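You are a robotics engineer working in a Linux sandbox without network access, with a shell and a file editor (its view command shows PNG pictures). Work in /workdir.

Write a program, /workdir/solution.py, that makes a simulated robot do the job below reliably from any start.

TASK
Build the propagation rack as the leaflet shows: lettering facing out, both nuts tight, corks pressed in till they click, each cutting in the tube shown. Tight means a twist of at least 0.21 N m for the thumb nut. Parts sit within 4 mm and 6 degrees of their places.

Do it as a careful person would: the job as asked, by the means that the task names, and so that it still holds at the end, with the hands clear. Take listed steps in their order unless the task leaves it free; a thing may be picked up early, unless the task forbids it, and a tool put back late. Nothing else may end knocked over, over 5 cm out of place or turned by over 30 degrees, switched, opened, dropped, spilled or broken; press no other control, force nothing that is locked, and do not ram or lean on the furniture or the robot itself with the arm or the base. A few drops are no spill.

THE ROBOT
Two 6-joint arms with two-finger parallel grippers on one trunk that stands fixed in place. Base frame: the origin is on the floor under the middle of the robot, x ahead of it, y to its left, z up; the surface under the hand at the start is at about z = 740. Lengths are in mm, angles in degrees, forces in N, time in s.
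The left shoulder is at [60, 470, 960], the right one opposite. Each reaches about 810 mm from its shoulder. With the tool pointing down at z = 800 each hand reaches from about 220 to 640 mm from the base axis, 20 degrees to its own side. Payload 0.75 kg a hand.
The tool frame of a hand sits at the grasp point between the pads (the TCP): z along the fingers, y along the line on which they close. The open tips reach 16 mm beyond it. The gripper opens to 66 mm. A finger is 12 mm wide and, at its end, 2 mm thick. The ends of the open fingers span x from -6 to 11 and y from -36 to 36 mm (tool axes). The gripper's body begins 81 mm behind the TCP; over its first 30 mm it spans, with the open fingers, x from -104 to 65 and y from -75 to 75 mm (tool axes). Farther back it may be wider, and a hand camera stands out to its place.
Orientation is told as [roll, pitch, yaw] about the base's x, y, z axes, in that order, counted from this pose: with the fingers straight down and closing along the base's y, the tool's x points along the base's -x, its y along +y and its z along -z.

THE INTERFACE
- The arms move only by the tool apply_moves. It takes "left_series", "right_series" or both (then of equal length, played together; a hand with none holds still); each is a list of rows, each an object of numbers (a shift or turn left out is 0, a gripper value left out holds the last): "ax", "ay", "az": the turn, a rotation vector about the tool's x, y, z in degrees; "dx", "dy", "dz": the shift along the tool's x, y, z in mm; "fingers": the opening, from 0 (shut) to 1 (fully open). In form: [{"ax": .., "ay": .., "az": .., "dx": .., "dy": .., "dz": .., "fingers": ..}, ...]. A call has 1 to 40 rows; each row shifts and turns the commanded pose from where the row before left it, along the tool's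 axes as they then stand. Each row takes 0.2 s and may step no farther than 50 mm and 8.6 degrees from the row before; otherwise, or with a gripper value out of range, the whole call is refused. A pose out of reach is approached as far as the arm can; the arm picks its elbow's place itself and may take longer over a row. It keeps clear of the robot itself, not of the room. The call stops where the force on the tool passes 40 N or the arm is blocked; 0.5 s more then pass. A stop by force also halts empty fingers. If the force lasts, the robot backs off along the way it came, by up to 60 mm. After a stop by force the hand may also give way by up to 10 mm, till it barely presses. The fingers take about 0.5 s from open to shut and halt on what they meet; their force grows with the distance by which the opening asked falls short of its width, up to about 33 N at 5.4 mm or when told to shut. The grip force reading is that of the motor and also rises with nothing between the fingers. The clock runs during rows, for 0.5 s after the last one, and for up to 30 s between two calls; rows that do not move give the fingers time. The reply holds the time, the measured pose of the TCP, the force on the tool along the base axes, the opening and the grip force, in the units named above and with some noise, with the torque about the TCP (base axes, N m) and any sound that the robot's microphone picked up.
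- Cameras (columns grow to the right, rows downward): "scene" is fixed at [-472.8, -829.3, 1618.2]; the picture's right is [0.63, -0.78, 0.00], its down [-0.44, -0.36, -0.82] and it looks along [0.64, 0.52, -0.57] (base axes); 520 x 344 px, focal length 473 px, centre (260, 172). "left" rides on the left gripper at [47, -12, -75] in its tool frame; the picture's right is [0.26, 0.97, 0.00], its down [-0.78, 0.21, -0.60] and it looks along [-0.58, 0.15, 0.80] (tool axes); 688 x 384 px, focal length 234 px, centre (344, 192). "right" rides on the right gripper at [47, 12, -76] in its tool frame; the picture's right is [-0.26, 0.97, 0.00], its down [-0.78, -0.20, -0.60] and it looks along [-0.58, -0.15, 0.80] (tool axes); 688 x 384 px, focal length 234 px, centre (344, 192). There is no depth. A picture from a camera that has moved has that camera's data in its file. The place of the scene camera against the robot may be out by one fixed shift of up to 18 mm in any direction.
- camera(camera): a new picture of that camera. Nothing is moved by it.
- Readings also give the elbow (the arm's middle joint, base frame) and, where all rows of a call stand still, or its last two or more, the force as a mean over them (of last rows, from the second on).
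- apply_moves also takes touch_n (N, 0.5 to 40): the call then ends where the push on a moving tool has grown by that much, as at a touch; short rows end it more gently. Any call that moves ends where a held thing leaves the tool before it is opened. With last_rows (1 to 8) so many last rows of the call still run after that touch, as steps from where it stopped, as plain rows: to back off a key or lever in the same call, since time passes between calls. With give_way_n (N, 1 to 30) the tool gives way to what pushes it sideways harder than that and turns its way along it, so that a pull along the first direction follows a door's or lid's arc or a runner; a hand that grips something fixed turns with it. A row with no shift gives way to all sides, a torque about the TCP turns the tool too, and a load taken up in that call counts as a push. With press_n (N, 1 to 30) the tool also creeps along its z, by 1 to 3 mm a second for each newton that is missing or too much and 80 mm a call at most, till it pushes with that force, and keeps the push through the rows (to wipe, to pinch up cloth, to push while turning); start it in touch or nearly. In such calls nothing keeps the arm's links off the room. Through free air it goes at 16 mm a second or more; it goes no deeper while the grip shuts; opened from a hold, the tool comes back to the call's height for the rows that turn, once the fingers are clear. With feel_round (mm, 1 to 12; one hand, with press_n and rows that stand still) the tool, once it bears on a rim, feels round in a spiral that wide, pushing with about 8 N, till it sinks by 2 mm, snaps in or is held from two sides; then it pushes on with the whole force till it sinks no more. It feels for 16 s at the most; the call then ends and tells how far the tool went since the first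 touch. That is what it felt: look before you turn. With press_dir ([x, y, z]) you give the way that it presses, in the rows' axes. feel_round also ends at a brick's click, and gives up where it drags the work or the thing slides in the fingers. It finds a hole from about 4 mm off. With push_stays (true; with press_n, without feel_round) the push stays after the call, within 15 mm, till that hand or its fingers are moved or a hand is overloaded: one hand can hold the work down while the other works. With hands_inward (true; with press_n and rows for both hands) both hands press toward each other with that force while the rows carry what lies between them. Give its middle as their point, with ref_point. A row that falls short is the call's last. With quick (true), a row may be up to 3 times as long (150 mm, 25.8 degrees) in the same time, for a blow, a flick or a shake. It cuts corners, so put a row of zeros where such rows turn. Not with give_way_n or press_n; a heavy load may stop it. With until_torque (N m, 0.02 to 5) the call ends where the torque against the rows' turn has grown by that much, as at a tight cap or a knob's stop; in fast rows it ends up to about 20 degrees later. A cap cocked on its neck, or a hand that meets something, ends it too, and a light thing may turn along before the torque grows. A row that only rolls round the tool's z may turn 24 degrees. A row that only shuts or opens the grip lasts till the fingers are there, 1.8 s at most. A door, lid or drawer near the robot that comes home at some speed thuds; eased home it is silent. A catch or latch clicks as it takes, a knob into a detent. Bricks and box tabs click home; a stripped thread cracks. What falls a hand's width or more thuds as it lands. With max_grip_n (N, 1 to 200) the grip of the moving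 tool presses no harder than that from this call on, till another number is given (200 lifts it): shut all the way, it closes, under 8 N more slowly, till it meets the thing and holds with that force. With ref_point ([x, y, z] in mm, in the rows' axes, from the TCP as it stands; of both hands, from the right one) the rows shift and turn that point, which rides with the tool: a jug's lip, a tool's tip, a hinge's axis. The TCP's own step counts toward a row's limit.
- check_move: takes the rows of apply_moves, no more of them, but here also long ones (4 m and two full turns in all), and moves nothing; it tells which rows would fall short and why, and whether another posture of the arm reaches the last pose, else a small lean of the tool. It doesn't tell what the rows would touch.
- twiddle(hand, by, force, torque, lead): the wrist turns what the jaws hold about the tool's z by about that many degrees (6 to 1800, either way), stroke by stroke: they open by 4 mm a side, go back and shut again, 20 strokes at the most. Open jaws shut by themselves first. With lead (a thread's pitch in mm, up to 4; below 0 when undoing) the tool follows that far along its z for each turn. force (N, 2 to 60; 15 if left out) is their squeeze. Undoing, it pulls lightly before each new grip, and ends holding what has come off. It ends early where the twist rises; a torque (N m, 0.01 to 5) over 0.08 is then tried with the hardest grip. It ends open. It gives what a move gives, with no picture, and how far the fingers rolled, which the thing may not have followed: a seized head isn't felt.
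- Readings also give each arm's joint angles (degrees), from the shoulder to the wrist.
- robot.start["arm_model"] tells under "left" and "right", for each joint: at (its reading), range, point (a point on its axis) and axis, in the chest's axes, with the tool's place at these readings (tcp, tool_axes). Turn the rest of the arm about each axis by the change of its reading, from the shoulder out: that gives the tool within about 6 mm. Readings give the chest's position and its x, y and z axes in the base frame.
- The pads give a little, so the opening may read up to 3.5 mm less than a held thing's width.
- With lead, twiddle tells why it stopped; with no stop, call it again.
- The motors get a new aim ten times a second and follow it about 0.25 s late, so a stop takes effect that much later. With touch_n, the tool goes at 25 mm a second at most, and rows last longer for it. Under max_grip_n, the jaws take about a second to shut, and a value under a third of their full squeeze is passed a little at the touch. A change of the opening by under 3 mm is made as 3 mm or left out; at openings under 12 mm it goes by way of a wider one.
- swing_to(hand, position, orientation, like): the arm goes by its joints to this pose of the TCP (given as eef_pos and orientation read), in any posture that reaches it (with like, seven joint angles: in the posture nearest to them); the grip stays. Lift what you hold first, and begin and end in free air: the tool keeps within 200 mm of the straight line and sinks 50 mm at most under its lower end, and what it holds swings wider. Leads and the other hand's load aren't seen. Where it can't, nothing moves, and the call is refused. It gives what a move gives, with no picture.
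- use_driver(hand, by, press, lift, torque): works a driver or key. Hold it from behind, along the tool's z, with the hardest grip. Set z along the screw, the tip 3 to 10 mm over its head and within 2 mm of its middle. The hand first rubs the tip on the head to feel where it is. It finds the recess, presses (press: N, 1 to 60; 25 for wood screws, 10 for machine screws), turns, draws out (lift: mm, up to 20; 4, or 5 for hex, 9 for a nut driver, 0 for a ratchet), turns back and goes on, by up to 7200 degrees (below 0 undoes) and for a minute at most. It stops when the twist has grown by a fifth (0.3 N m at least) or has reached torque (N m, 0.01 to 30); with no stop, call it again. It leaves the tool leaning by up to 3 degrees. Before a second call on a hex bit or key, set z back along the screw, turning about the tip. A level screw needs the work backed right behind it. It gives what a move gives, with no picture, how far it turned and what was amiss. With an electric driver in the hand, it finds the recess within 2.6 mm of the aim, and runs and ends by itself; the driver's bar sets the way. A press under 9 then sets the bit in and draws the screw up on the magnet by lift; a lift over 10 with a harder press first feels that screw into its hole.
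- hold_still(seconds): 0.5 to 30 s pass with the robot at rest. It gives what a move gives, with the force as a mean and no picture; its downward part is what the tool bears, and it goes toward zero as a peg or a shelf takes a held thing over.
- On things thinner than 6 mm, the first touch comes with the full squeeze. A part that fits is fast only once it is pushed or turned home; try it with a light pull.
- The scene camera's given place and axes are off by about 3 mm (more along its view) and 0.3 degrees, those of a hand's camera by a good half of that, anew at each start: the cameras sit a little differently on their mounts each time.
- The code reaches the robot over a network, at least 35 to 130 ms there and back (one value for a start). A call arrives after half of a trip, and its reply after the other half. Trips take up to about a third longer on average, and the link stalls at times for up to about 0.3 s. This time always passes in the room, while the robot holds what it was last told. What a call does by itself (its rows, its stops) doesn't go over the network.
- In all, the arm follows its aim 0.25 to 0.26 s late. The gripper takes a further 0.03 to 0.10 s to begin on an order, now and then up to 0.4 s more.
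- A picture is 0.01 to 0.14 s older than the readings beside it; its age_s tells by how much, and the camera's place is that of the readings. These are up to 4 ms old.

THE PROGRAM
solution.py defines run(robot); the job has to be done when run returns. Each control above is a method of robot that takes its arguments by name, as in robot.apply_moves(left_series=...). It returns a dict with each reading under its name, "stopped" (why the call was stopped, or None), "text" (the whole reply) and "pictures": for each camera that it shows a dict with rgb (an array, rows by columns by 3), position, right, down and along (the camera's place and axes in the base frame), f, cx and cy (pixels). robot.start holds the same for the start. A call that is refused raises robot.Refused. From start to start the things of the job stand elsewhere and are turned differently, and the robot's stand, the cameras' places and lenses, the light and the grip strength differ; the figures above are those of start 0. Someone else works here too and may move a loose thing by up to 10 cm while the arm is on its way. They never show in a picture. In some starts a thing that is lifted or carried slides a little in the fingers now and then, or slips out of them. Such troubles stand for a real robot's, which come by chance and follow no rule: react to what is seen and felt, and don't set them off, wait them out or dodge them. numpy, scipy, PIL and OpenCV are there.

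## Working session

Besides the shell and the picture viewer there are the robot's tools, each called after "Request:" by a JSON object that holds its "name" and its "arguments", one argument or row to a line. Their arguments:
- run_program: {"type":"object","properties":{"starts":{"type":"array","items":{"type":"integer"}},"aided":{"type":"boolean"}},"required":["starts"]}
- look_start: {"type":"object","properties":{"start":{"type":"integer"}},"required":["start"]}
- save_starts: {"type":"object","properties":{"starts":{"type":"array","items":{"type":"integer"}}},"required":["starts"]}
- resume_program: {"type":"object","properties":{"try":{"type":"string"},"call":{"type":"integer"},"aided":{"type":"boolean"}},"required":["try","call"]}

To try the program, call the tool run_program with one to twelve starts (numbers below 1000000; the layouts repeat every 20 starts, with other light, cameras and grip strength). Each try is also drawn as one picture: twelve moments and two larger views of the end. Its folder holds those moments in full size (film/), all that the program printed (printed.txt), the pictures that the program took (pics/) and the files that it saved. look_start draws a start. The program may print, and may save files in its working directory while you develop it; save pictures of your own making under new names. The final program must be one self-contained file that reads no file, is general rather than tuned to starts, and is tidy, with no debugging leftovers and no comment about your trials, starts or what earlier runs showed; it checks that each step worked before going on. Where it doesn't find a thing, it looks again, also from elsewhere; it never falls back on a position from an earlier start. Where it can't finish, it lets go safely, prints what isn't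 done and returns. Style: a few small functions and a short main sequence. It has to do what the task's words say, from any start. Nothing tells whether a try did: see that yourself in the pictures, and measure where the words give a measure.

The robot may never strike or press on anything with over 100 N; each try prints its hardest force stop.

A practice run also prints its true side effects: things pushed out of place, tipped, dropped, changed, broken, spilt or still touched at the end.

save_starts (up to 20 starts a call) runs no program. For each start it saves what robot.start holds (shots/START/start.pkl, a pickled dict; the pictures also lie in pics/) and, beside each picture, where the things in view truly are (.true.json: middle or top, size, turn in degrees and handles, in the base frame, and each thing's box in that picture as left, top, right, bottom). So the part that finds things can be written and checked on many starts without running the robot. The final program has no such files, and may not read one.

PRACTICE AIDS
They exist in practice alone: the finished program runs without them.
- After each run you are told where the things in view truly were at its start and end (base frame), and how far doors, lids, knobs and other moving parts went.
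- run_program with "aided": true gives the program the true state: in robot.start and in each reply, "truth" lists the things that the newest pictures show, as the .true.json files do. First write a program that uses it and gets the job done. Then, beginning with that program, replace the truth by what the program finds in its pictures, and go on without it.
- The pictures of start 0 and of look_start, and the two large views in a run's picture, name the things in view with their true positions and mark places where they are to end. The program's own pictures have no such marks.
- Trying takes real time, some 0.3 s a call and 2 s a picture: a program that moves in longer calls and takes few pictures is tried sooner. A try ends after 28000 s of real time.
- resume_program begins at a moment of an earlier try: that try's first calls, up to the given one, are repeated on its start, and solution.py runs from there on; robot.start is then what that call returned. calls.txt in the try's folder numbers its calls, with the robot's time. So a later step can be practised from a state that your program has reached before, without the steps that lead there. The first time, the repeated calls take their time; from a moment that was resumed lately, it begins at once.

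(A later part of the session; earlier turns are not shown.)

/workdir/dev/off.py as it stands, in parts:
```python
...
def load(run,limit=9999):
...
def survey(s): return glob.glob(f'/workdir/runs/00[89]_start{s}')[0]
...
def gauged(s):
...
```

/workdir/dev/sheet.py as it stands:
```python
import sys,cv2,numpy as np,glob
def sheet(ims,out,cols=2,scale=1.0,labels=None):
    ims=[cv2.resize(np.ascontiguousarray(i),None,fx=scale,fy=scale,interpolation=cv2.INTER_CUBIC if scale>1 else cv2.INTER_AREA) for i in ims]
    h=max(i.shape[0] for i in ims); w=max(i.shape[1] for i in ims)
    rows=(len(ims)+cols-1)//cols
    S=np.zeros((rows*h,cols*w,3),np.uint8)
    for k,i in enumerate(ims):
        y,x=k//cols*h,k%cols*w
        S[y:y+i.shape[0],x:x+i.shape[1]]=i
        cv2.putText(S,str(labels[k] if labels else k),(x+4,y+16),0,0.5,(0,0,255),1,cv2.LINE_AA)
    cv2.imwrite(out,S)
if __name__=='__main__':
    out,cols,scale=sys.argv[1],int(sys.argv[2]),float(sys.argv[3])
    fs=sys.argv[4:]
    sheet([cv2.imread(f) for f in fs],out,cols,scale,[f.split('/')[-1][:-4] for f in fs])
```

```bash
cd /workdir; cat src/50_find.py src/55_survey.py src/60_plan.py
```

```text
# ---------------------------------------------------------------- finding the things

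TABLE_AREA = np.array([[150.0, -760.0], [790.0, 640.0]])
LIES_FLAT = {BASE: (0, 26.5), RAIL: (12, 12), PARTS_TRAY: (8.7, 8.7), PLANT_TRAY: (8.3, 8.3)}  # top face: z, height
ENOUGH = {BASE: .45, RAIL: .55, PARTS_TRAY: .35, PLANT_TRAY: .35, PLATE: .45, UPRIGHT: .5, NUT: .55, STOPPER: .5,
          TUBE: .33, CUTTING: .5}    # the least match of a thing that is truly there


def votes(shots, tone, points):
    """For each point of a grid, the share of the pictures that show this tone there."""
    flat = np.ascontiguousarray(points, np.float32).reshape(-1, points.shape[-2], 3)
    tally = np.zeros(flat.shape[:2] + (2,), np.float32)
    for shot in shots:
        layers = np.dstack([shot.level(tone, cv2.blur(shot.rgb, (2, 2))), np.ones(shot.rgb.shape[:2])]) * shot.free()[..., None]
        lens = np.array([[shot.f, 0, shot.centre[0] + .5], [0, shot.f, shot.centre[1] + .5], [0, 0, 1]])
        u, v, depth = cv2.split(cv2.transform(flat, lens @ inv(shot.pose)[:3]))
        depth = np.maximum(depth, 1)
        seen = cv2.remap(layers.astype(np.float32), u / depth, v / depth, cv2.INTER_LINEAR)
        tally += seen * np.minimum(250 / depth, 1)[..., None] ** 2
    return (tally[..., 0] / (tally[..., 1] + 0.2)).reshape(points.shape[:-1])


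def probes(shape, random):
    """Points of a shape that should show its tone, and points around it that should not."""
    if shape is BASE:
        rims = shape.edges[~shape.edges[:, 3].any(1)][::2]
        inward = unit(np.cross(Z, rims[:, 1]))
        return rims[:, 0] + 3 * inward, rims[:, 0] - 7 * inward
    points = random.uniform(shape.skin.min(0) - 11, shape.skin.max(0) + 11, (6000, 3))
    if shape in LIES_FLAT:
        points[:, 2] = LIES_FLAT[shape][0] - 2
    depth = distances(shape.solids[:1 if shape is CUTTING else 2], points).min(1)
    return points[(depth < -1) & (depth > -12)][:50], points[(depth > 5) & (depth < 11)][:60]


def guesses(shape, volume, origin, random):
    """Poses that put the shape where the votes are, the best first."""
    core, shell = probes(shape, random)
    flat, centre = shape in LIES_FLAT, core.mean(0)
    spots = np.argwhere(volume > 0.5 * volume.max()) * 3 + origin
    padded = np.pad(ndimage.gaussian_filter(volume, 0.6), 1)

    def scores(poses):
        cells = np.clip((put(poses, np.vstack([core, shell])) - origin) / 3 + 1.5, 0, np.array(padded.shape) - 1).astype(int)
        found = padded[cells[..., 0], cells[..., 1], 1 if flat else cells[..., 2]]
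        return found[..., :len(core)].mean(-1) - found[..., len(core):].mean(-1)

    def shaken(poses, reach, angle):
        turns = random.normal(0, angle, poses.shape[:-2] + (3,)) * [not flat, not flat, 1]
        change = np.tile(np.eye(4), poses.shape[:-2] + (1, 1))
        change[..., :3, :3] = Rotation.from_rotvec(turns.reshape(-1, 3), degrees=True).as_matrix().reshape(turns.shape + (3,))
        change[..., :3, 3] = random.normal(0, reach, turns.shape) * [1, 1, not flat]
        return poses @ shift(*centre) @ change @ shift(*-centre)

    if not len(spots):
        return []
    count = 9000
    poses = spin(2, random.uniform(0, 360, count))
    if not flat:
        lean = np.where(random.random(count) < 0.8, random.normal(90, 20, count), random.uniform(0, 180, count))
        poses = poses @ spin(0, lean) @ spin(2, random.uniform(0, 360, count))
    poses[:, :3, 3] = random.choice(spots, count) - np.einsum("nij,nj->ni", poses[:, :3, :3], random.choice(core, count))
    poses = poses[np.argsort(-scores(poses))[:40]]
    for reach in (6, 4, 3, 2, 1.5, 1, 1, .6):
        tries = shaken(np.repeat(poses[:, None], 30, 1), reach, np.degrees(reach / np.ptp(core, axis=0).max() * 1.5))
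        tries[:, 0] = poses
        poses = tries[np.arange(len(poses)), scores(tries).argmax(1)]
    if flat:
        poses[:, 2, 3] = TABLE + LIES_FLAT[shape][1] - LIES_FLAT[shape][0]
    return poses[np.argsort(-scores(poses))]


def variants(shape, pose):
    """The poses that look much like this one from afar."""
    middle = shape.skin.mean(0)
    if shape in (PARTS_TRAY, PLANT_TRAY):
        return [pose @ spin(2, angle) for angle in (0, 90, 180, 270)]
    if shape is BASE:
        return [pose, pose @ shift(y=12) @ spin(2, 180) @ shift(y=-12)]
    if shape in (NUT, STOPPER):
        at = put(pose, middle)
        axes = [Z] + [spin(2, angle)[:3, 0] - 0.25 * Z for angle in range(0, 360, 30)] + [-Z, Z + pose[:3, 2] * np.sign(pose[2, 2])]
        return [frame(at, axis) @ shift(*-middle) for axis in axes]
    middle = np.array([0, 0, {UPRIGHT: 24, CUTTING: 85, PLATE: 21}.get(shape, 0)])
    return [pose] if shape is RAIL else [pose, pose @ shift(*middle) @ spin(0, 180) @ shift(*-middle)]


def clear_views(shots, points, count):
    """The pictures that show the most of these points from nearest."""
    def worth(shot):
        pixels = shot.pixels(points)
        inside = shot.inside(pixels)
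        cells = pixels[inside].astype(int) // 8
        return ((1 - shot.covered[cells[:, 1], cells[:, 0]]) / norm(points[inside] - shot.eye, axis=1)).sum()
    return sorted(shots, key=worth, reverse=True)[:count]


def play_of(shape, pose, loose):
    """The pivot and the spread for a shape that lies or stands near this pose."""
    lean = np.degrees(3.7 / np.ptp(shape.skin, axis=0).max()) * loose
    spread = ([2.5 * loose, 2.5 * loose, 1.5, .3, .3, 1.2 * loose] if shape in LIES_FLAT
              else [2 * loose] * 3 + [lean, lean, 3 * loose * (shape in (PLATE, UPRIGHT))])
    return pose @ shift(*shape.skin.mean(0)), spread


def refit(thing, pose, shots, world, loose=1.0):
    pivot, spread = play_of(thing.shape, pose, loose)
    return Fit(thing.shape, pose, clear_views(shots, put(pose, thing.shape.skin[::3]), 7), spread,
               [other for other in world if other is not thing and other.pose is not None], pivot)


def is_there(thing, fit):
    return fit.match > ENOUGH[thing.shape] and fit.seen > 8


def search(things, shots, world, area=TABLE_AREA):
    """Looks for these things, all of one shape, in an area of the table; those it finds get a pose."""
    shape, random = things[0].shape, np.random.default_rng(1)
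    heights = [TABLE + LIES_FLAT[shape][1]] if shape in LIES_FLAT else np.arange(
        TABLE + 1, TABLE + (40 if shape in (NUT, STOPPER) else 80), 3)
    grid = np.stack(np.meshgrid(*[np.arange(*ends, 3) for ends in area.T], heights, indexing="ij"), -1).astype(np.float32)
    volume = votes(shots, SHADE if shape is BASE else shape.tones[0], grid.swapaxes(1, 2)).swapaxes(1, 2)

    def rub_out(solids, margin):
        strong = volume > 0.15
        volume[strong] *= distances(solids, grid[strong]).min(1) > margin

    for other in world:
        if other.pose is not None and not other.arm:
            rub_out(placed(other.shape.solids, other.pose), 3 if other.shape.tones[0] == shape.tones[0] else -1)
    for thing in things:
        for _ in range(4):
            poses = guesses(shape, volume, grid[0, 0, 0], random)
            if not len(poses):
                return
            fits = []
            for pose in variants(shape, poses[0]):
                fits.append(refit(thing, pose, shots, world, 1.3))
                if shape in (NUT, STOPPER) and fits[-1].match > 0.75:
                    break
            best = refit(thing, max(fits, key=lambda fit: fit.match).pose, shots, world, 0.6)
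            note(thing.name, put(best.pose, shape.skin.mean(0)), tilt(best.pose), best.match, best.seen, np.array([f.match for f in fits]))
            rub_out(placed(shape.solids, best.pose if is_there(thing, best) else poses[0]), 3)
            if is_there(thing, best):
                thing.pose = best.pose
                break


# ---------------------------------------------------------------- the first look round

ROUND_TRIP = [(300, 330, 985, 0, 0, 0), (400, 400, 985, -90, 10, 0), (420, 330, 1000, 0, 22, -15), (400, 220, 985, -80, 15, 10),
              (500, 280, 1020, -160, 5, 0), (440, 100, 1020, -170, 0, -15), (380, 60, 1000, -80, 25, 0),
              (330, -20, 985, -30, 12, 15), (420, 80, 1000, -10, 25, 0), (310, 130, 985, 0, 8, -12), (380, 60, 985, 75, 12, 0),
              (400, 200, 985, 70, 8, 15)]     # x, y, z, yaw, lean and roll of the left hand; the right one mirrors them


def look_round(world):
    """Takes pictures from all round the table, with one arm after the other."""
    shots = []
    for arm, side in zip(world.arms, (1, -1)):
        park(world, arm.other)
        for x, y, z, yaw, lean, roll in ROUND_TRIP:
            arm.travel(arm.solve(pointing((x, side * y, z), side * yaw, lean, side * roll), 4))
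            shots.append(Shot(arm))
        balance_white(arm, shots)
    park(world, world.arms[1])
    return shots


def leaflet_pose(features):
    """The leaflet leans back by 30 degrees and holds most of the features above the table."""
    features = features[(features[:, 2] > TABLE + 30) & (norm(features[:, :2], axis=1) < 1000)]
    poses = spin(2, np.arange(-135, -45, 0.5)) @ spin(0, 60)
    depths = np.sort(features @ poses[:, :3, 2].T, 0).T
    counts = np.array([np.searchsorted(row, row + 5) - np.arange(len(row)) for row in depths])
    best, first = np.unravel_index(counts.argmax(), counts.shape)
    local = put(inv(poses[best]), features)
    local = local[abs(local[:, 2] - depths[best, first] - 2.5) < 3]
    local = local[abs(local[:, 0] - np.median(local[:, 0])) < 300]
    pose = poses[best] @ shift(np.percentile(local[:, 0], [0.5, 99.5]).mean(), 0, np.median(local[:, 2]))
    return pose @ shift(y=(TABLE - pose[2, 3]) / pose[2, 1])


def level(world, shots):
    """The calibration leaves the height and the slope of the table open; the things that lie flat tell them."""
    flat = [thing for thing in world.but() if thing.shape in LIES_FLAT]
    feet = np.vstack([put(thing.pose, ring(25, LIES_FLAT[thing.shape][0] - LIES_FLAT[thing.shape][1], 4)) for thing in flat])
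    middle = feet.mean(0)
    up = np.linalg.svd(feet - middle)[2][2]
    change = shift(*middle[:2], TABLE) @ inv(frame(middle, up * np.sign(up[2])))
    for arm in world.arms:
        arm.errors[0] = step_between(arm.shoulder, change @ arm.shoulder @ nudge(arm.errors[0]))
    for thing in world.but(world.things[0]):
        thing.pose = change @ thing.pose
    for shot in shots:
        shot.locate()


# ---------------------------------------------------------------- choosing grips

class Grips:
    """The ways to hold a shape: the tool's pose in its frame, the width between the pads, and a cost."""

    def __init__(self, shape, turns, force):
        self.shape, self.turns, self.force = shape, spin(2, np.array(turns)), force
        self.poses, self.widths, self.costs = np.zeros((0, 4, 4)), np.zeros(0), np.zeros(0)

    def add(self, at, width, cost, depths, leans=range(-90, 91, 15), sides=(0, 180), lean_cost=0.5):
        """Grips on the point `at`: the pads close along y of that frame, the fingers lean from its -z."""
        for side, lean, depth in itertools.product(sides, leans, depths):
            pose = at @ spin(2, side) @ spin(1, 180 - lean) @ shift(-2, 0, -depth)
            spheres = carried(inv(shift()) @ pose, hand_balls(width + 4))
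            if (distances(self.shape.solids, spheres[:, :3]).min(1) > spheres[:, 3] - 0.5).all():
                self.poses, self.widths = np.concatenate([self.poses, [pose]]), np.r_[self.widths, width]
                self.costs = np.r_[self.costs, cost + lean_cost * (lean / 45) ** 2 + 0.12 * (depth - depths[0])]
        return self


ROUND, ALL_ROUND = range(0, 360, 15), range(-180, 180, 15)
GRIPS = {grips.shape: grips for grips in (
    Grips(PLATE, [0], 200).add(shift(0, 0, 32), 5, 0, [7]).add(shift(-27, 0, 31), 5, .5, [7]).add(shift(27, 0, 31), 5, .5, [7])
    .add(shift(-25, 0, 21) @ spin(0, 90), 42, 2, [11, 14], ALL_ROUND, lean_cost=0)
    .add(shift(25, 0, 21) @ spin(0, 90), 42, 2, [11, 14], ALL_ROUND, lean_cost=0),
    Grips(UPRIGHT, [0, 180], 200).add(shift(z=48), 44, 0, [6, 11], range(-120, 121, 15), [0])
    .add(shift(z=48), 16, .2, [6], sides=[90]).add(shift(z=14), 44, 1, [6, 11], ALL_ROUND, [0], 0)
    .add(shift(z=12), 16, 1, [6], ALL_ROUND, [90], 0),
    Grips(RAIL, [0, 180], 200).add(shift(z=7), 44, 0, [11, 12.5, 14], range(-60, 61, 10), [0], 1),
    Grips(NUT, ROUND, 200).add(shift(z=11.5), 30, 0, [9, 11, 13], range(-90, 91, 10), [0], 2),
    Grips(STOPPER, ROUND, 20).add(shift(z=6), 30, 0, [9, 12], sides=[0], lean_cost=1)
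    .add(shift(z=-5), 22, 2, [13], range(105, 256, 15), [0], 0),
    Grips(TUBE, ROUND, 20).add(shift(z=98), 25, 0, [5], sides=[0]).add(shift(z=55), 25, 1, [5], range(-120, 121, 15), [0], 0),
    Grips(CUTTING, [0], 5).add(shift(z=158), 6.4, 0, [8, 13], range(-105, 106, 15), ROUND, 0.3)
    .add(shift(z=105), 6.4, 1, [8, 13], range(-135, 136, 15), ROUND, 0))}
BACK_OFF, LIFT, SLACK = 50, 50, 14     # before a grip and after it; how much wider than the thing the fingers open


def rate(arm, tools, widths, lift, things):
    """What it costs to come to these tool poses with open fingers and to rise from them."""
    ways = np.array([tools, shift(z=5) @ tools, tools @ shift(z=-18), tools @ shift(z=-BACK_OFF),
                     shift(z=lift / 2) @ tools, shift(z=lift) @ tools])
    q = arm.solve(ways)
    cost = strain(q).max(0) + (tilt(tools @ spin(0, 180)) / 90) ** 2 * 0.5
    for width in np.unique(widths):
        some = np.isfinite(cost) & (widths == width)
        for way, (least, weight) in enumerate([(.5, 0), (1, 4), (2, 3), (7, 2), (2, 2), (6, 2)]):
            if some.any():
                gap = gaps(arm.body(q[way, some], min(width + SLACK, OPENING), load=False), things)
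                cost[some] += np.where(gap > least, weight / np.maximum(gap, 1), np.inf)
                some &= np.isfinite(cost)
    return cost


def rate_grips(world, arm, thing, pose, lift):
    """For each grip on a thing at this pose: its cost, and the pose turned as suits that grip best."""
    grips = GRIPS[thing.shape]
    poses = pose @ grips.turns
    tools = (poses[:, None] @ grips.poses).reshape(-1, 4, 4)
    cost = rate(arm, tools, np.tile(grips.widths, len(poses)), lift, world.but(thing)).reshape(len(poses), -1)
    return cost.min(0), poses[cost.argmin(0)]


RESTS = {NUT: [shift(z=0)], STOPPER: [shift(z=10.3)], RAIL: [shift()],
         UPRIGHT: [shift(z=8) @ spin(1, 90) @ shift(z=-30), shift(z=15)]}     # how a thing may be put down on the table


def stopovers(shape, in_air, count):
    """Random poses that both arms may reach, in the air or on the table."""
    poses = spin(2, RANDOM.uniform(0, 360, count))
    if not in_air:
        poses = poses @ RANDOM.choice(RESTS[shape], count)
        poses[:, :3, 3] += RANDOM.uniform([230, -200, TABLE], [460, 200, TABLE], (count, 3))
        return poses
    if shape is not TUBE:
        poses = poses @ spin(0, np.degrees(np.arccos(RANDOM.uniform(-1, 1, count)))) @ spin(2, RANDOM.uniform(0, 360, count))
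    poses[:, :3, 3] = RANDOM.uniform([280, -90, 860], [430, 90, 980], (count, 3))
    return poses @ shift(*-shape.skin.mean(0))


class Hold:
    """A way for an arm to hold a thing."""

    def __init__(self, arm, tool, width, cost):
        self.arm, self.tool, self.width, self.cost = arm, tool, width, cost      # the tool's pose in the thing's frame


def holds_at(world, thing, pose, lift):
    """The best Hold for each arm and grip, or None, on a thing at this pose."""
    grips, holds = GRIPS[thing.shape], []
    for arm in world.arms:
        costs, poses = rate_grips(world, arm, thing, pose, lift)
        holds += [Hold(arm, inv(pose) @ turned @ tool, width, cost + own / 2) if np.isfinite(cost) else None
                  for cost, turned, tool, width, own in zip(costs, poses, grips.poses, grips.widths, grips.costs)]
    return holds


def relay(world, thing, firsts, seconds):
    """The best stopover where the thing can change from one of the first holds to one of the second:
    its cost, the first hold, the thing's pose there and the second hold."""
    best, things, turns = (np.inf, None, None, None), world.but(thing), GRIPS[thing.shape].turns
    for giver, taker, in_air in itertools.product(world.arms, world.arms, (False, True)):
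        sides = [[hold for hold in holds if hold and hold.arm is arm] for arm, holds in ((giver, firsts), (taker, seconds))]
        if not all(sides) or (giver is taker if in_air else thing.shape not in RESTS):
            continue
        poses, cost, picks = stopovers(thing.shape, in_air, 12000), 0, []
        for arm, holds in zip((giver, taker), sides):
            costs = np.array([hold.cost for hold in holds])
            chance = np.exp(costs.min() - costs)
            pick = RANDOM.choice(len(holds), len(poses), p=chance / chance.sum())
            tools = np.array([hold.tool for hold in holds])[pick]
            tools = RANDOM.choice(turns, len(poses)) @ tools if picks else tools
            cost = cost + costs[pick] + strain(arm.solve(poses @ tools))
            picks.append((pick, tools, np.array([hold.width for hold in holds])[pick]))
        top = np.argsort(cost)[:min(400, np.isfinite(cost).sum())]
        if not len(top):
            continue
        room = gaps(carried(shift(z=0 if in_air else 10) @ poses[top], thing.shape.balls()), things)
        if not in_air:
            room = np.where(room > 9, gaps(carried(poses[top] + shift(z=40) - shift(), thing.shape.balls()), things), 0)
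        cost = cost[top] + np.where(room > 20, 0, np.inf)
        for arm, (_, tools, widths) in zip((giver, taker), picks):
            cost += rate(arm, poses[top] @ tools[top], widths[top], 0 if in_air else LIFT, things)
        for i in np.argsort(cost)[:80]:
            if cost[i] < best[0]:
                first, second = [Hold(arm, tools[top[i]], widths[top[i]], 0) for arm, (_, tools, widths) in zip((giver, taker), picks)]
                total = cost[i] + (hands_apart(poses[top[i]], first, second) if in_air else 0)
                if total < best[0]:
                    best = total, first, poses[top[i]], second
    return best


def hands_apart(pose, *holds):
    """What it costs that two hands come so near to each other in a handover."""
    bodies = [hold.arm.body(hold.arm.solve(pose @ hold.tool @ np.array([shift(), shift(z=-20), shift(z=-BACK_OFF)])),
                            min(hold.width + SLACK, OPENING), load=False) for hold in holds]
    gap = min(ball_gaps(bodies[0], bodies[1][0]).min(), ball_gaps(bodies[1], bodies[0][0]).min())
    return 25 / gap if gap > 9 else np.inf


def goal_for_hold(world, thing, goal, lift):
    """The goal, turned as suits the hand that holds the thing, and the cost of that."""
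    poses = goal @ GRIPS[thing.shape].turns
    cost = rate(thing.arm, poses @ inv(thing.grip), np.full(len(poses), thing.width), lift, world.but(thing))
    return poses[cost.argmin()], cost.min()


def plan(world, thing, goal, lift):
    """How to get a thing to its goal: the first hold and, if it has to change, the stopover and second hold."""
    if thing.arm:
        firsts = [Hold(thing.arm, inv(thing.grip), thing.width, 0)]
        cost, first = goal_for_hold(world, thing, goal, lift)[1] / 4, firsts[0]
    if not thing.arm or cost > 6:
        lasts = holds_at(world, thing, goal, lift)
    if not thing.arm:
        firsts = holds_at(world, thing, thing.pose, LIFT)
        cost, first = min(((a.cost + b.cost, a) for a, b in zip(firsts, lasts) if a and b),
                          key=lambda way: way[0], default=(np.inf, None))
    other = relay(world, thing, firsts, lasts) if cost > 6 else (np.inf,)
    note("  plan", thing.name, cost, other[0])
    if min(cost, other[0]) == np.inf:
        raise Trouble("no grip brings the %s to its place" % thing.name)
    return (first, None, None) if cost < other[0] + 1 else other[1:]
```

```bash
cd /workdir; cat src/70_handle.py src/80_build.py; cat dev/x_exp.py dev/x_1.py dev/rec.py dev/build.py dev/blob.py dev/off.py
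```

```text
# ---------------------------------------------------------------- taking and putting

class Lost(Trouble):
    """A thing is not where it was thought to be."""

    def __init__(self, thing):
        super().__init__("the %s is not where it was" % thing.name)
        self.thing = thing


def confirm(world, thing, shots):
    """Corrects a thing's pose from new pictures, of which the last one has to show it."""
    expected, tries = thing.pose, []
    for loose in (0.8, 2.0):
        thing.pose = expected
        match = fit_together(world, shots[-1].arm, [([thing], *play_of(thing.shape, expected, loose))], shots)[0]
        tries.append((min(match, match_of(world, thing, shots[-1:]) + 0.1), thing.pose))
        if tries[-1][0] > ENOUGH[thing.shape] + 0.15:
            break
    match, thing.pose = max(tries, key=lambda found: found[0])
    if match < ENOUGH[thing.shape]:
        snap("lost_" + thing.name, shots, world.but(), thing.points().mean(0), 70)
        thing.pose = expected
        raise Lost(thing)


def check_hold(thing):
    if not max(thing.width - 5, 1.2) < thing.arm.width < thing.width + 3:
        raise Lost(thing)


def take(world, thing, hold):
    """Takes a thing from where it rests, or from the other hand."""
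    arm, giver = hold.arm, thing.arm
    if not giver:
        park(world, arm.other)
    arm.open_to(OPENING)
    ready = thing.pose @ hold.tool @ shift(z=-BACK_OFF)
    shots = view(world, arm, thing.points(), [(ready @ arm.mount)[:3, 3]])
    arm.open_to(min(hold.width + SLACK, OPENING))
    go(world, arm, ready)
    shots.append(Shot(arm))
    confirm(world, thing, shots)
    tool = thing.pose @ hold.tool
    note("take", thing.name, arm.side, "lean", tilt(tool @ spin(0, 180)), "width", hold.width)
    snap("take_" + thing.name, shots, world.but(), put(tool, [0, 0, 10]), 45)
    Approach(arm, tool, tool[:3, 2]).through(32, 20, 10, 4, 0)
    miss = step_between(tool, arm.tool())
    arm.shut(GRIPS[thing.shape].force)
    note("  shut", miss, arm.width)
    if not max(hold.width - 5, 1.2) < arm.width < hold.width + 3:
        back_off(arm, hold.width)
        raise Lost(thing)
    if giver:
        let_go(thing)
    thing.arm, thing.width, thing.grip, arm.held = arm, hold.width, shift(-miss[0], 0, -miss[2]) @ inv(hold.tool), thing
    if giver:
        park(world, giver)
    else:
        arm.glide(shift(z=LIFT) @ arm.tool(), 5)
    check_hold(thing)


def back_off(arm, width):
    arm.open_to(width + SLACK)
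    arm.glide(arm.tool() @ shift(z=-BACK_OFF))


def let_go(thing):
    arm, thing.rest = thing.arm, thing.pose
    thing.arm = arm.held = None
    back_off(arm, thing.width)


def see_in_hand(world, thing, shots, plays=()):
    """Measures how the thing sits between the fingers, along with these plays; gives their matches."""
    check_hold(thing)
    pads = thing.arm.tool() @ shift(2, 0, 8)
    plays = [*plays, ([thing], pads, [1.5, 1, 1.5, .7, 2, .7])]
    matches = fit_together(world, thing.arm, plays, shots)
    if matches[-1] < ENOUGH[thing.shape] + 0.15:
        slid = Fit(thing.shape, thing.pose, shots, [4, 1, 4, 1, 8, 1], world.but(thing), pads)
        note("  slid?", slid.step, slid.match)
        if slid.match > matches[-1] + 0.05:
            thing.pose = slid.pose
            matches = fit_together(world, thing.arm, plays, shots)
    return matches


def put_down(world, thing, pose):
    arm = thing.arm
    go(world, arm, shift(z=30) @ pose @ inv(thing.grip))
    see_in_hand(world, thing, [Shot(arm)])
    Approach(arm, pose @ inv(thing.grip), -Z).through(16, 8, 3, -2)
    note("  down", step_between(pose, thing.pose))
    let_go(thing)


def fetch(world, thing, goal, lift):
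    """Gets the thing into a hand that can bring it to the goal."""
    for _ in range(4):
        first, stop, second = plan(world, thing, goal, lift)
        if not thing.arm:
            take(world, thing, first)
        if second is None:
            return
        if put(stop, thing.shape.skin)[:, 2].min() < TABLE + 5:
            put_down(world, thing, stop)
        else:
            go(world, thing.arm, stop @ first.tool)
            check_hold(thing)
            take(world, thing, second)
    raise Trouble("no grip brings the %s to its place" % thing.name)
# ---------------------------------------------------------------- putting the parts in their places

ABOVE = 20     # a part is lined up this far above its hole


class Seat:
    """The place of a part: its hosts, its pose on the first of them, and how far it goes into its holes."""

    def __init__(self, part, hosts, offset, entries, force):
        self.part, self.hosts, self.offset, self.entries, self.force = part, hosts, offset, entries, force

    def goal(self):
        if self.part.shape is RAIL:
            a, b = [put(upright.pose, [0, 0, 60]) for upright in self.hosts]
            return frame((a + b) / 2, Z, b - a)
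        return frame(put(self.hosts[0].pose, self.offset), Z, self.hosts[0].pose[:3, 0])

    def plays(self, rack):
        """What may have moved since it was last seen: the rack as a whole, and a host on it."""
        rail = [part for part in rack if part.shape is RAIL]
        return [(rack, rack[0].pose, [1.5, 1.5, 1, .15, .15, .5])] + [
            ([host], host.pose, [.5, .5, .3, .4, .4, .5 * (host.shape is UPRIGHT) + .1])
            for host in rail + self.hosts if host is not rack[0]]

    def miss(self):
        """How the part's pose differs from the goal."""
        steps = [step_between(goal, self.part.pose) for goal in self.goal() @ GRIPS[self.part.shape].turns]
        return min(steps, key=lambda step: abs(step[5]))


def line_up(world, seat):
    """Holds the part over its place and measures both with both cameras; gives the goal."""
    part, arm, height = seat.part, seat.part.arm, seat.entries[0] + ABOVE
    goal = goal_for_hold(world, part, seat.goal(), height)[0]
    turn, tip = inv(seat.goal()) @ goal, part.shape.skin[:, 2].min()
    way = np.array([shift(z=up) @ goal @ inv(part.grip) for up in (height, height / 2, 0)])
    go(world, arm, way[0])
    shots = []
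    for x in STUDS if part.shape is RAIL else [0]:
        points = put(goal, np.vstack([ring(10, tip + height + up, 6, x) for up in (-ABOVE, 5)]))
        shots += view(world, arm.other, points, [arm.camera(arm.q)[:3, 3]], np.vstack(arm.body(arm.reach(way), OPENING)))
    shots.append(Shot(arm))
    matches = see_in_hand(world, part, shots, seat.plays(world.rack))
    if matches[0] < ENOUGH[BASE]:
        raise Lost(world.rack[0])
    snap("up_" + part.name, shots, world.but(), points.mean(0), 40)
    return seat.goal() @ turn


def insert(seat, goal):
    """Lowers the part into its holes with a light touch, groping about where it catches; tells whether it got down."""
    part, entry = seat.part, seat.entries[0]
    tip, breadth = put(part.grip, [0, 0, part.shape.skin[:, 2].min()]), max(np.ptp(part.shape.skin[:, 0]) / 2, 15)
    way = Approach(part.arm, goal @ inv(part.grip), -Z, tip, breadth)
    way.through(entry + 13, entry + 8, entry + 5, entry + 2.5)
    lowest, stalls = way.left(), 0
    while lowest > 2 and stalls < 14:
        way.step(lowest - 4 - stalls / 2, 0.5 if stalls else 0.25, True, 0.2 * stalls)
        lowest, stalls = (way.left(), 0) if way.left() < lowest - 1.2 else (lowest, stalls + 1)
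    note("  worked", way.left(), stalls)
    if lowest < entry - 4:
        reply = part.arm.press(seat.force, 1.5)
        note("  pressed", step_between(goal, part.pose), reply)
    return way.left() < 2.5


def install(world, seat):
    part = seat.part
    fetch(world, part, seat.goal(), seat.entries[0] + ABOVE)
    arm = part.arm
    for _ in range(4):
        goal = line_up(world, seat)
        if insert(seat, goal):
            break
        snap("stuck_" + part.name, [Shot(arm.other), Shot(arm)], world.but(), put(goal, [0, 0, seat.entries[0]]), 45)
        arm.glide(shift(z=seat.entries[0] + ABOVE - (part.pose - goal)[2, 3]) @ arm.tool(), 5)
    else:
        raise Trouble("the %s does not go in" % part.name)
    return arm


def check_seat(world, seat, arm):
    part = seat.part
    shots = [Shot(arm.other), Shot(arm)]
    part.pose = seat.goal() @ spin(2, heading(inv(seat.goal())[:3, :3] @ part.pose[:3, 0]))
    plays = seat.plays(world.rack) + [([part], part.pose, [.7, .7, .7, .7, .7, .7])]
    world.rack.append(part)
    matches = fit_together(world, arm, plays, shots)
    note("SEATED", part.name, seat.miss())
    snap("seated_" + part.name, shots, world.but(), put(part.pose, [0, 0, part.shape.skin[:, 2].min() + seat.entries[0]]), 45)
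def setup(robot):
    W=World(robot); shots=look_round(W); F=calibrate(W.arms,shots); W.add('leaflet',LEAFLET,leaflet_pose(F))
    T={}
    for n,k,r in REC.log:
        for t in r.get('truth',[]): T[t['name'],tuple(t['centre'])]=t
    W.things+=true_things(T.values())
    for t in W.things:
        if t.shape in LIES_FLAT: t.pose=Fit(t.shape,t.pose,shots[::2],[4,4,3,.3,.3,.7],W.but(t)).pose
    level(W,shots)
    b=[t for t in W.things if t.name=='base'][0]; tb=[t for t in true_things(T.values()) if t.name=='base'][0]; G=b.pose@inv(tb.pose)
    for t in W.things[2:]:
        if t.shape not in LIES_FLAT: t.pose=G@t.pose
        f=refit(t,t.pose,shots,W.things,1.3); t.pose=refit(t,f.pose,shots,W.things,.6).pose
    W.rack=[b]
    return W
def true_things(truth):
    out=[]
    def P(t,dz): return shift(*t['centre'])@spin(2,t['yaw'])@shift(z=dz)
    for t in truth:
        n=t['name']; T=None
        if t['tilt']>4: continue
        if n=='rack base': T=Thing('base',BASE,P(t,13.5)); T.pose[2,3]=767
        if n=='rack rail': T=Thing('rail',RAIL,P(t,-6))
        if n=='name plate':
            T=Thing('plate',PLATE,P(t,-21)); out.append(Thing('ltray',PARTS_TRAY,P(t,-30)@shift(y=80)))
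        if n=='rack upright': T=Thing('upright',UPRIGHT,P(t,-33))
        if n=='thumb nut': T=Thing('nut',NUT,P(t,-8))
        if n=='bored cork': T=Thing('cork',STOPPER,P(t,-1))
        if n=='rooting tube': T=Thing('tube',TUBE,P(t,-55))
        if 'cutting' in n: T=Thing(n,CUTTING,P(t,-96)@shift(y=-40.7)@spin(0,-3))
        if T: out.append(T)
    tubes=[t for t in out if t.name=='tube']
    if len(tubes)==4:
        p=tubes[0].pose.copy(); p[:3,3]=np.mean([t.pose[:3,3] for t in tubes],0); out.append(Thing('rtray',PLANT_TRAY,p@shift(0,60,-9)))
    return out
def run(robot):
    W=setup(robot); N=lambda n:[t for t in W.things if t.name==n]; base=N('base')[0]
    ups=sorted(N('upright'),key=lambda t:-t.pose[1,3])
    seats=[Seat(N('plate')[0],[base],(0,-36,-16),[16],6)]+[Seat(u,[base],(x,12,0),[15],6) for u,x in zip(ups,STUDS)]+[Seat(N('rail')[0],ups,None,[22],6)]
    for seat in seats:
        for k in range(3):
            try: arm=install(W,seat); break
            except Lost as e:
                t=e.thing; say(str(e)); shots=[]
                for a in W.arms:
                    if not a.held: 
                        park(W,a.other); a.open_to(66)
                        for j in range(2): shots+=view(W,a,t.points(),[s.eye for s in shots],distance=230)
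                t.pose=None; search([t],shots,W.things)
        let_go(seat.part); check_seat(W,seat,arm); save(W,'%d'%len(W.rack))
import pickle,time as _time,traceback,os,sys
np.set_printoptions(precision=2,suppress=True,linewidth=190)
cv2.setNumThreads(1)
def say(*a):
    with open('out.txt','a') as f: print(*a,file=f)
class Recorder:
    def __init__(s,robot):
        s._r=robot; s.start=robot.start; s.Refused=robot.Refused; s.log=[('start',{},s.slim(robot.start))]; s.calls=0
    def slim(s,r):
        return {k:({c:{a:b for a,b in p.items() if a!='rgb'} for c,p in v.items()} if k=='pictures' else v) for k,v in r.items()}
    def __getattr__(s,name):
        f=getattr(s._r,name)
        def call(**k):
            s.calls+=1
            try: r=f(**k)
            except s.Refused as e:
                s.log.append((name,k,str(e))); say('REFUSED',name,str(e)[:300]); raise
            s.log.append((name,k,s.slim(r))); return r
        return call
def recorded(run):
    def outer(robot):
        global REC
        REC=Recorder(robot); t=_time.process_time()
        try: run(REC)
        except BaseException:
            say(traceback.format_exc()); print(traceback.format_exc()[-600:])
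        finally:
            say('cpu',round(_time.process_time()-t,1),'calls',REC.calls); pickle.dump(REC.log,open('rec.pkl','wb'))
    return outer
def overlay(shot,things,at,mm,px=330):
    r=min(mm*shot.f/norm(at-shot.eye)*1.2,340); s=px/2/r; x,y=shot.pixels(at)
    M=np.array([[s,0,px/2-s*x],[0,s,px/2-s*y]]); im=cv2.warpAffine(shot.rgb[:,:,::-1].copy(),M,(px,px),flags=cv2.INTER_CUBIC)
    im=(255*(im/max(np.percentile(im,99),1)).clip(0,1)**.65).astype('u1')
    for t in things:
        p=t.pose_in(shot); c=edge_clues(t.shape,p,p,shot,in_sight([o for o in things if o is not t],shot),3)
        if c:
            for u,a in zip(c[4],c[5]):
                u=M@np.r_[u,1]; a=a[::-1]*[1,-1]*2
                if abs(u).max()<999: cv2.line(im,tuple(((u-a)*16).astype(int)),tuple(((u+a)*16).astype(int)),(255,255,0) if t.arm else (255,0,255),1,cv2.LINE_AA,4)
    return im[::-1,::-1]
SNAPS=[0]
def snap(tag,shots,things,at,mm=40):
    SNAPS[0]+=1; os.makedirs('snap',exist_ok=True)
    cv2.imwrite('snap/%03d_%s.png'%(SNAPS[0],tag.replace(' ','_')),np.hstack([overlay(s,things,at,mm) for s in shots]))
import re
def txt(r): return '| '+' '.join(l for l in r['text'].split('\n') if not re.match(r'(left|right|chest|time)',l))[:330]+' t%.0f'%r['time']+''.join(' F%s'%np.array(r[k]) for k in r if 'mean force' in k)
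def note(*a): say(*[np.round(x,2) if isinstance(x,(float,np.floating)) else txt(x) if isinstance(x,dict) else x for x in a])
SHAPES={k:v for k,v in globals().items() if isinstance(v,Shape)}
def save(W,tag):
    name={v:k for k,v in SHAPES.items()}; say('SAVED',tag,'call',REC.calls)
    pickle.dump(dict(things=[(t.name,name[t.shape],t.rest,t.arm and t.arm.side,t.grip,t.width) for t in W.things],rack=[W.things.index(t) for t in W.rack],
        arms=[(a.errors,a.cast,a.mount,a.aim,a.sure_of_aim,a.shoulder) for a in W.arms]),open('state_%s.pkl'%tag,'wb'))
def restore(robot,blob):
    import base64
    S=pickle.loads(base64.b64decode(blob)); robot.start=dict(robot.start); robot.start.setdefault('pictures',{})
    for s in('left','right'): robot.start['pictures'].setdefault(s,dict(position=[0,0,0],along=[0,0,1],right=[1,0,0]))
    robot.start.setdefault('arm_model',{s:{'point':[0,[0,0,0]]} for s in('left','right')})
    W=World(robot); W.things=[]
    for a,v in zip(W.arms,S['arms']): a.errors,a.cast,a.mount,a.aim,a.sure_of_aim,a.shoulder=v; a.read(robot.start)
    for n,sh,rest,side,grip,width in S['things']:
        t=W.add(n,SHAPES[sh],rest); t.grip,t.width=grip,width
        if side: t.arm=W.arms[side=='right']; t.arm.held=t
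    W.rack=[W.things[i] for i in S['rack']]; return W
"""build.py [dev-script...|-]: joins src/*.py into solution.py. With arguments: recorder + scripts appended. Without: note()/snap() lines stripped."""
import glob,sys,os,re
os.chdir('/workdir')
text=''.join(open(f).read().rstrip()+'\n\n\n' for f in sorted(glob.glob('src/*.py'))).rstrip()+'\n'
open('dev/sol.py','w').write(text+'\ndef note(*a): pass\ndef snap(*a): pass\n')
if len(sys.argv)>1:
    text+='\n\n'+open('dev/rec.py').read()
    for f in sys.argv[1:]:
        if f!='-': text+='\n'+open(f).read()
    text+='\nrun=recorded(run)\n'
else:
    text=re.sub(r'(?m)^\s*(note|snap)\(.*\n','',text)
open('solution.py','w').write(text)
print(text.count('\n'),'lines')
"""blob.py state.pkl -> dev/x_blob.py"""
import sys,base64
open('/workdir/dev/x_blob.py','w').write('BLOB=%r\n'%base64.b64encode(open(sys.argv[1],'rb').read()))
"""Offline helpers: load recorded runs as Shots."""
import sys,glob,pickle,time,os
sys.path.insert(0,'/workdir/dev')
from sol import *
import sol
from sheet import sheet
np.set_printoptions(precision=2,suppress=True,linewidth=190)
cv2.setNumThreads(1)
class Fake:
    class Refused(Exception): pass
    def __init__(s,run):
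        s.log=pickle.load(open(run+'/rec.pkl','rb')); s.start=s.log[0][2]
        s.files=sorted([f for f in glob.glob(run+'/pics/*.png') if not os.path.basename(f).startswith('000_')],key=lambda f:int(os.path.basename(f).split('_')[0]))
    def camera(s,camera): return s.now
    def hold_still(s,seconds): return s.last
def load(run,limit=9999):
    R=Fake(run); arms=[Arm(R,s) for s in('left','right')]; arms[0].other,arms[1].other=arms[1],arms[0]
    shots=[];truth={}
    for name,k,r in R.log:
        if isinstance(r,str): continue
        for t in r.get('truth',[]): truth[t['name'],tuple(t['centre'])]=t
        if name=='camera':
            if len(shots)>=limit: break
            r['pictures'][k['camera']]['rgb']=cv2.imread(R.files[len(shots)])[:,:,::-1].copy(); R.now=r
            shots.append(Shot(arms[k['camera']=='right']))
        elif 'left_eef_pos' in r:
            R.last=r
            for a in arms: a.read(r)
    for a in arms: balance_white(a,shots[:24])
    return arms,shots,list(truth.values())
def survey(s): return glob.glob(f'/workdir/runs/00[89]_start{s}')[0]
def calibrated(s):
    arms,shots,truth=load(survey(s)); E=pickle.load(open(survey(s)+'/cal.pkl','rb'))
    for a,e in zip(arms,E): a.errors=e
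    for h in shots: h.locate()
    return arms,shots,truth
def true_things(truth):
    """standing things from the truth"""
    out=[]
    def P(t,dz): return shift(*t['centre'])@spin(2,t['yaw'])@shift(z=dz)
    for t in truth:
        n=t['name']; T=None
        if t['tilt']>4: continue
        if n=='rack base': T=Thing('base',BASE,P(t,13.5)); T.pose[2,3]=767
        if n=='rack rail': T=Thing('rail',RAIL,P(t,-6))
        if n=='name plate':
            T=Thing('plate',PLATE,P(t,-21)); out.append(Thing('ltray',PARTS_TRAY,P(t,-30)@shift(y=80)))
        if n=='rack upright': T=Thing('upright',UPRIGHT,P(t,-33))
        if n=='thumb nut': T=Thing('nut',NUT,P(t,-8))
        if n=='bored cork': T=Thing('cork',STOPPER,P(t,-1))
        if n=='rooting tube': T=Thing('tube',TUBE,P(t,-55))
        if 'cutting' in n: T=Thing(n,CUTTING,P(t,-96)@shift(y=-40.7)@spin(0,-3))
        if T: out.append(T)
    tubes=[t for t in out if t.name=='tube']
    if len(tubes)==4:
        p=tubes[0].pose.copy(); p[:3,3]=np.mean([t.pose[:3,3] for t in tubes],0); out.append(Thing('rtray',PLANT_TRAY,p@shift(0,60,-9)))
    return out
def overlay(shot,things,s=3,box=None,gamma=.7,hide=True):
    im=cv2.resize((255*(shot.rgb[:,:,::-1]/max(np.percentile(shot.rgb,99),1)).clip(0,1)**gamma).astype('u1'),None,fx=s,fy=s,interpolation=cv2.INTER_CUBIC)
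    for t in things:
        p=t.pose_in(shot); c=edge_clues(t.shape,p,p,shot,in_sight([o for o in things if o is not t and hide],shot),3)
        if c:
            for u,a in zip(c[4],c[5]):
                u=(u+.5)*s-.5; a=a[::-1]*[1,-1]*2
                cv2.line(im,tuple(((u-a)*16).astype(int)),tuple(((u+a)*16).astype(int)),(255,0,255),1,cv2.LINE_AA,4)
    if box is not None:
        (x,y),r=box; im=cv2.getRectSubPix(im,(int(2*r*s),int(2*r*s)),(float(x*s),float(y*s)))
    return im
def crop(shot,things,at,mm,px=300):
    r=min(mm*shot.f/norm(at-shot.eye)*1.2,340); return cv2.resize(overlay(shot,things,px/2/r,(shot.pixels(at),r)),(px,px))[::-1,::-1]
def gauged(s):
    arms,shots,truth=calibrated(s); f=survey(s)+'/gauge.pkl'
    if not os.path.exists(f):
        things=true_things(truth); A=[];B=[]
        for t in things:
            if t.name in('base','rail','ltray','rtray'):
                r=Fit(t.shape,t.pose,shots[::2],[4,4,3,.3,.3,.7],[o for o in things if o is not t])
                P=ring(30,0,4); A.append(put(r.pose,P)); B.append(put(t.pose,P))
        A,B=np.vstack(A),np.vstack(B); R=Rotation.align_vectors(B-B.mean(0),A-A.mean(0))[0].as_matrix(); G=np.eye(4); G[:3,:3]=R; G[:3,3]=B.mean(0)-R@A.mean(0)
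        pickle.dump(G,open(f,'wb')); c=shift(400,0,750); print(s,'gauge',step_between(c,G@c),'res',norm(put(G,A)-B,axis=1).max().round(1))
    G=pickle.load(open(f,'rb'))
    for a in arms: a.errors[0]=step_between(a.shoulder,G@a.shoulder@nudge(a.errors[0]))
    for h in shots: h.locate()
    return arms,shots,truth
def replay(run,state):
    """world and shots of a run, with the calibration and things of a saved state"""
    arms,shots,truth=load(run); S=pickle.load(open(f'{run}/state_{state}.pkl','rb'))
    for a,v in zip(arms,S['arms']): a.errors,a.cast=v[:2]
    for h in shots: h.locate()
    return arms,shots,[Thing(n,getattr(sol,sh),rest) for n,sh,rest,*_ in S['things']]
```

```bash
cd /workdir; ls runs/020_start7 runs/020_start7/snap; grep -v "^    stop\|^     " runs/020_start7/out.txt | cut -c1-230; echo; grep -E "worked|SAVED|SEATED|cpu" runs/020_start20/out.txt
```

```text
runs/020_start7:
calls.txt
film
film.png
out.txt
pics
printed.txt
rec.pkl
snap
solution.py
state_2.pkl
state_3.pkl
state_4.pkl
state_5.pkl

runs/020_start7/snap:
001_take_plate.png
002_up_plate.png
003_seated_plate.png
004_take_upright.png
005_up_upright.png
006_seated_upright.png
007_take_upright.png
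008_take_upright.png
009_up_upright.png
010_seated_upright.png
011_take_rail.png
012_up_rail.png
013_seated_rail.png
  plan plate 2.52 inf
  together 
take plate left lean 14.72 width 5.0
  shut [-0.05  0.39  0.39  0.42  0.41  0.03] 3.7
  together 
  slid? [-1.1   0.05 -1.58  0.77 -0.05  0.44] 0.62
  worked 1.93 0
  pressed [-0.09 -0.61  1.23 -0.78 -0.2  -0.05] |  t168 F[-4.36  8.75  9.17] F[ 0.48 -0.59  1.12]
  together 
SEATED plate [ 0.67  0.2  -3.31  0.12  0.96 -0.44]
SAVED 2 call 116
  plan upright 1.05 inf
  together 
take upright left lean 0.3 width 44.0
  shut [-0.28  0.46  0.68  0.32 -0.08 -0.07] 42.9
  together 
  worked 0.54 0
  pressed [ 0.74  0.41  0.24  0.09 -0.13 -0.04] |  t237 F[ 0.99 -1.47  9.05] F[-0.92 -2.34  1.87]
  together 
SEATED upright [ 0.59  0.48  0.25 -0.09 -0.2   0.04]
SAVED 3 call 155
  plan upright inf 3.29
  together 
take upright left lean 0.99 width 44.0
  shut [ 0.87 -0.06  0.14 -0.23  0.44 -0.39] 42.9
  together 
  down [ 0.32 -0.37 -1.92  0.08  0.11 -0.13]
  plan upright 1.59 inf
  together 
take upright right lean 15.23 width 44.0
  shut [ 0.39 -0.11  0.08  0.02  0.81 -0.15] 42.9
  together 
  worked 1.03 0
  pressed [ 0.91  0.3   1.04 -0.04 -0.78  0.4 ] |  t370 F[-0.94  5.15  2.28] F[-2.46 -2.25  8.09]
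  together 
SEATED upright [-0.45 -0.01  0.21 -0.28  0.73  0.12]
SAVED 4 call 223
  plan rail 1.89 inf
  together 
take rail right lean 0.22 width 44.0
  shut [ 0.09  0.61  0.68 -0.15  0.52 -0.15] 43.1
  together 
  worked 0.67 0
  pressed [-0.92 -0.17 -0.02 -0.05  0.5   0.05] |  t445 F[-0.78  4.44  1.38] F[2.74 3.41 8.61]
  together 
SEATED rail [-0.62  0.33 -0.1   0.25  0.17 -0.18]
SAVED 5 call 266
cpu 18.4 calls 266

  worked 0.94 0
SEATED plate [ 0.51 -0.05 -0.32  0.16  0.27  0.56]
SAVED 2 call 115
  worked 1.62 0
SEATED upright [-0.49  0.06 -0.04  0.14  0.39  0.29]
SAVED 3 call 160
  worked 1.29 0
SEATED upright [ 0.35 -0.02 -0.26 -0.14 -0.42 -0.46]
SAVED 4 call 223
  worked 0.48 0
SEATED rail [-0.64 -0.37  0.03  0.01  0.18 -0.04]
SAVED 5 call 269
cpu 17.5 calls 269
```

View /workdir/start0/pics/000_scene.png

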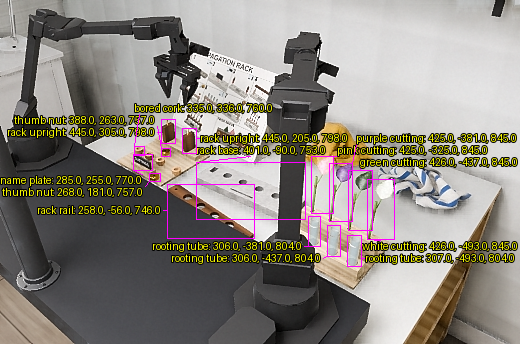

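```bash
cd /workdir; ls v | head -80; cat runs/020_start7/calls.txt | tail -3; cat runs/020_start7/printed.txt
```

```text
D0.pkl
a.png
b.png
c.png
col.npy
g0.png
g1.png
g2.png
g3.png
g4.png
o1
o2
264 450.7 s camera
265 451.8 s hold_still
266 451.9 s camera
```

```bash
cd /workdir; export OMP_NUM_THREADS=1 OPENBLAS_NUM_THREADS=1; python3 dev/build.py - ; cat > dev/t_leafpic.py <<'E'
from off import *
s=int(sys.argv[1])
arms,shots,truth=gauged(s)
P=pickle.load(open(survey(s)+'/leaf.pkl','rb'))
print(type(P), np.shape(P) if not isinstance(P,(tuple,list)) else [np.shape(p) for p in P])
E
python3 dev/t_leafpic.py 0; cat dev/t_leaf.py; cat dev/t_find.py; cat dev/t_plan.py
```

```text
1530 lines
<class 'numpy.ndarray'> (4, 4)
from off import *
def landmarks(shots):
    pairs,rays=matched_rays(shots)
    ends=np.array([s.pose for s in shots])[pairs]
    a,b=np.einsum("nkij,nkj->kni",ends[...,:3,:3],rays); line=ends[:,1,:3,3]-ends[:,0,:3,3]
    n=np.cross(a,b); s=norm(n,axis=1)
    ta=(np.cross(line,b)*n).sum(1)/s**2; tb=(np.cross(line,a)*n).sum(1)/s**2
    ok=(s>.15)&(abs((n*line).sum(1))/s<1.0)&(ta>50)&(tb>50)
    return (ends[:,0,:3,3]+a*ta[:,None])[ok]
ims=[]
for s in map(int,sys.argv[1:]):
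    arms,shots,truth=gauged(s); P=landmarks(shots[:24]); pickle.dump(P,open(survey(s)+'/pts.pkl','wb'))
    Q=P[(P[:,2]>770)&(P[:,2]<1100)&(norm(P[:,:2],axis=1)<1000)]
    best=(0,)
    for yaw in np.arange(-40,41,1.):
        for lean in np.arange(20,41,2.):
            n=(spin(2,yaw)@spin(1,lean))[:3,0]; d=Q@n; h=np.convolve(np.bincount(((d+1000)/2).astype(int).clip(0)),[1,1,1],'same')
            if h.max()>best[0]: best=(h.max(),yaw,lean,n,h.argmax()*2-999)
    c,yaw,lean,n,d=best; I=Q[abs(Q@n-d)<4]; m=np.median(I,0); I=I[norm(I-m,axis=1)<330]; n=np.linalg.svd(I-I.mean(0),full_matrices=False)[2][2]; n*=np.sign(n[0])
    F=frame(I.mean(0),-n,np.cross(Z,n)); L=put(inv(F),I); foot=I.mean(0)+F[:3,1]*(740-I.mean(0)[2])/F[2,1]
    lt=[t for t in true_things(truth) if t.name=='ltray'][0].pose[:3,3]
    print(s,len(P),len(I),'yaw %.1f lean %.1f'%(heading(n),np.degrees(np.arcsin(-n[2]))),'foot',foot.round(),'y',(I[:,1].min().round(),I[:,1].max().round()),'ztop',I[:,2].max().round(),'ltray',lt.round())
from off import *
sol.note=lambda *a:LOG.append(a)
NAMES={'base':'rack base','rail':'rack rail','plate':'name plate','upright':'rack upright','nut':'thumb nut','cork':'bored cork','cutting':'cutting'}
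for s in map(int,sys.argv[1:]):
    arms,shots,truth=gauged(s); shots=shots[:24]; world=[]; LOG=[]; T=[]
    tt=true_things(truth)
    for name,shape,n in(('rail',RAIL,1),('base',BASE,1),('ltray',PARTS_TRAY,1),('rtray',PLANT_TRAY,1),('upright',UPRIGHT,2),('nut',NUT,2),('cork',STOPPER,4),('cutting',CUTTING,4)):
        t=time.process_time(); th=[Thing(name,shape) for _ in range(n)]; world+=th
        known=[x for x in tt if x.shape is shape and shape in(UPRIGHT,CUTTING)]
        for a,b in zip(th,known):
            f=refit(a,b.pose,shots,world); a.pose=f.pose
        if th[len(known):]: search(th[len(known):],shots,world)
        T.append(time.process_time()-t)
    print('START',s,np.array(T).round(1),'missing',[t.name for t in world if t.pose is None])
    line=''
    for name,p,ti,m,seen,al in LOG:
        d=min([norm(p[:2]-t['centre'][:2]) for t in truth if NAMES.get(name,'?') in t['name']]+[99])
        if name in('upright','cutting') or ti>3 or m<ENOUGH[[t for t in world if t.name==name][0].shape]+.15 or (d>2 and name not in('cork','ltray','rtray')): print('  ',name,p.round(0),'tilt',round(ti),'m',round(m,2),'seen',round(seen),'d',round(d,1),np.sort(al)[::-1][:3])
    pickle.dump([(t.name,t.pose) for t in world],open(survey(s)+'/found.pkl','wb'))
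from off import *
def world_of(s):
    arms,shots,truth=load(survey(s),0) if 0 else (None,None,None)
    R=Fake(survey(s)); W=World(R); T={}
    for n,k,r in R.log:
        if not isinstance(r,str):
            for t in r.get('truth',[]): T[t['name'],tuple(t['centre'])]=t
    found=pickle.load(open(survey(s)+'/found.pkl','rb'))
    tt=true_things(T.values()); W.things+=[t for t in tt if t.name in('base','rail','plate','tube','ltray','rtray')]
    for n,p in found:
        if p is not None and n in('upright','nut','cork','cutting'): W.add(n,dict(upright=UPRIGHT,nut=NUT,cork=STOPPER,cutting=CUTTING)[n],p)
    return W
if __name__=='__main__':
  print({[k for k,v in vars(sol).items() if v is s][0]:len(g.poses) for s,g in GRIPS.items()})
  for s in map(int,sys.argv[1:]):
    W=world_of(s); B=[t for t in W.things if t.name=='base'][0].pose; line=''; t0=time.process_time()
    for name,goals,lift in(('plate',[(0,-36,-10)],30),('upright',[(x,12,0) for x in STUDS],35),('rail',[(0,12,60)],38),('nut',[(x,12,72) for x in STUDS],28),
        ('tube',[(x,12,-13) for x in SOCKETS],100),('cork',[(x,12,97) for x in SOCKETS],28),('cutting',[(x,12,-11) for x in SOCKETS],135)):
        line+=' '+name[:3]
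        for t,g in zip([t for t in W.things if t.name==name],goals):
            c,a,p,b=plan(W,t,B@shift(*g),lift)
            line+=' %s%s%s'%('*' if tilt(t.pose)>30 else '','X' if a is None else a.arm.side[0]+('' if b is None else ('_' if p[2,3]<770 else '^')+b.arm.side[0]),'%.0f'%c if a else '')
            t.pose=B@shift(*g)
    print(s,line,'%.0fs'%(time.process_time()-t0),flush=True)
```

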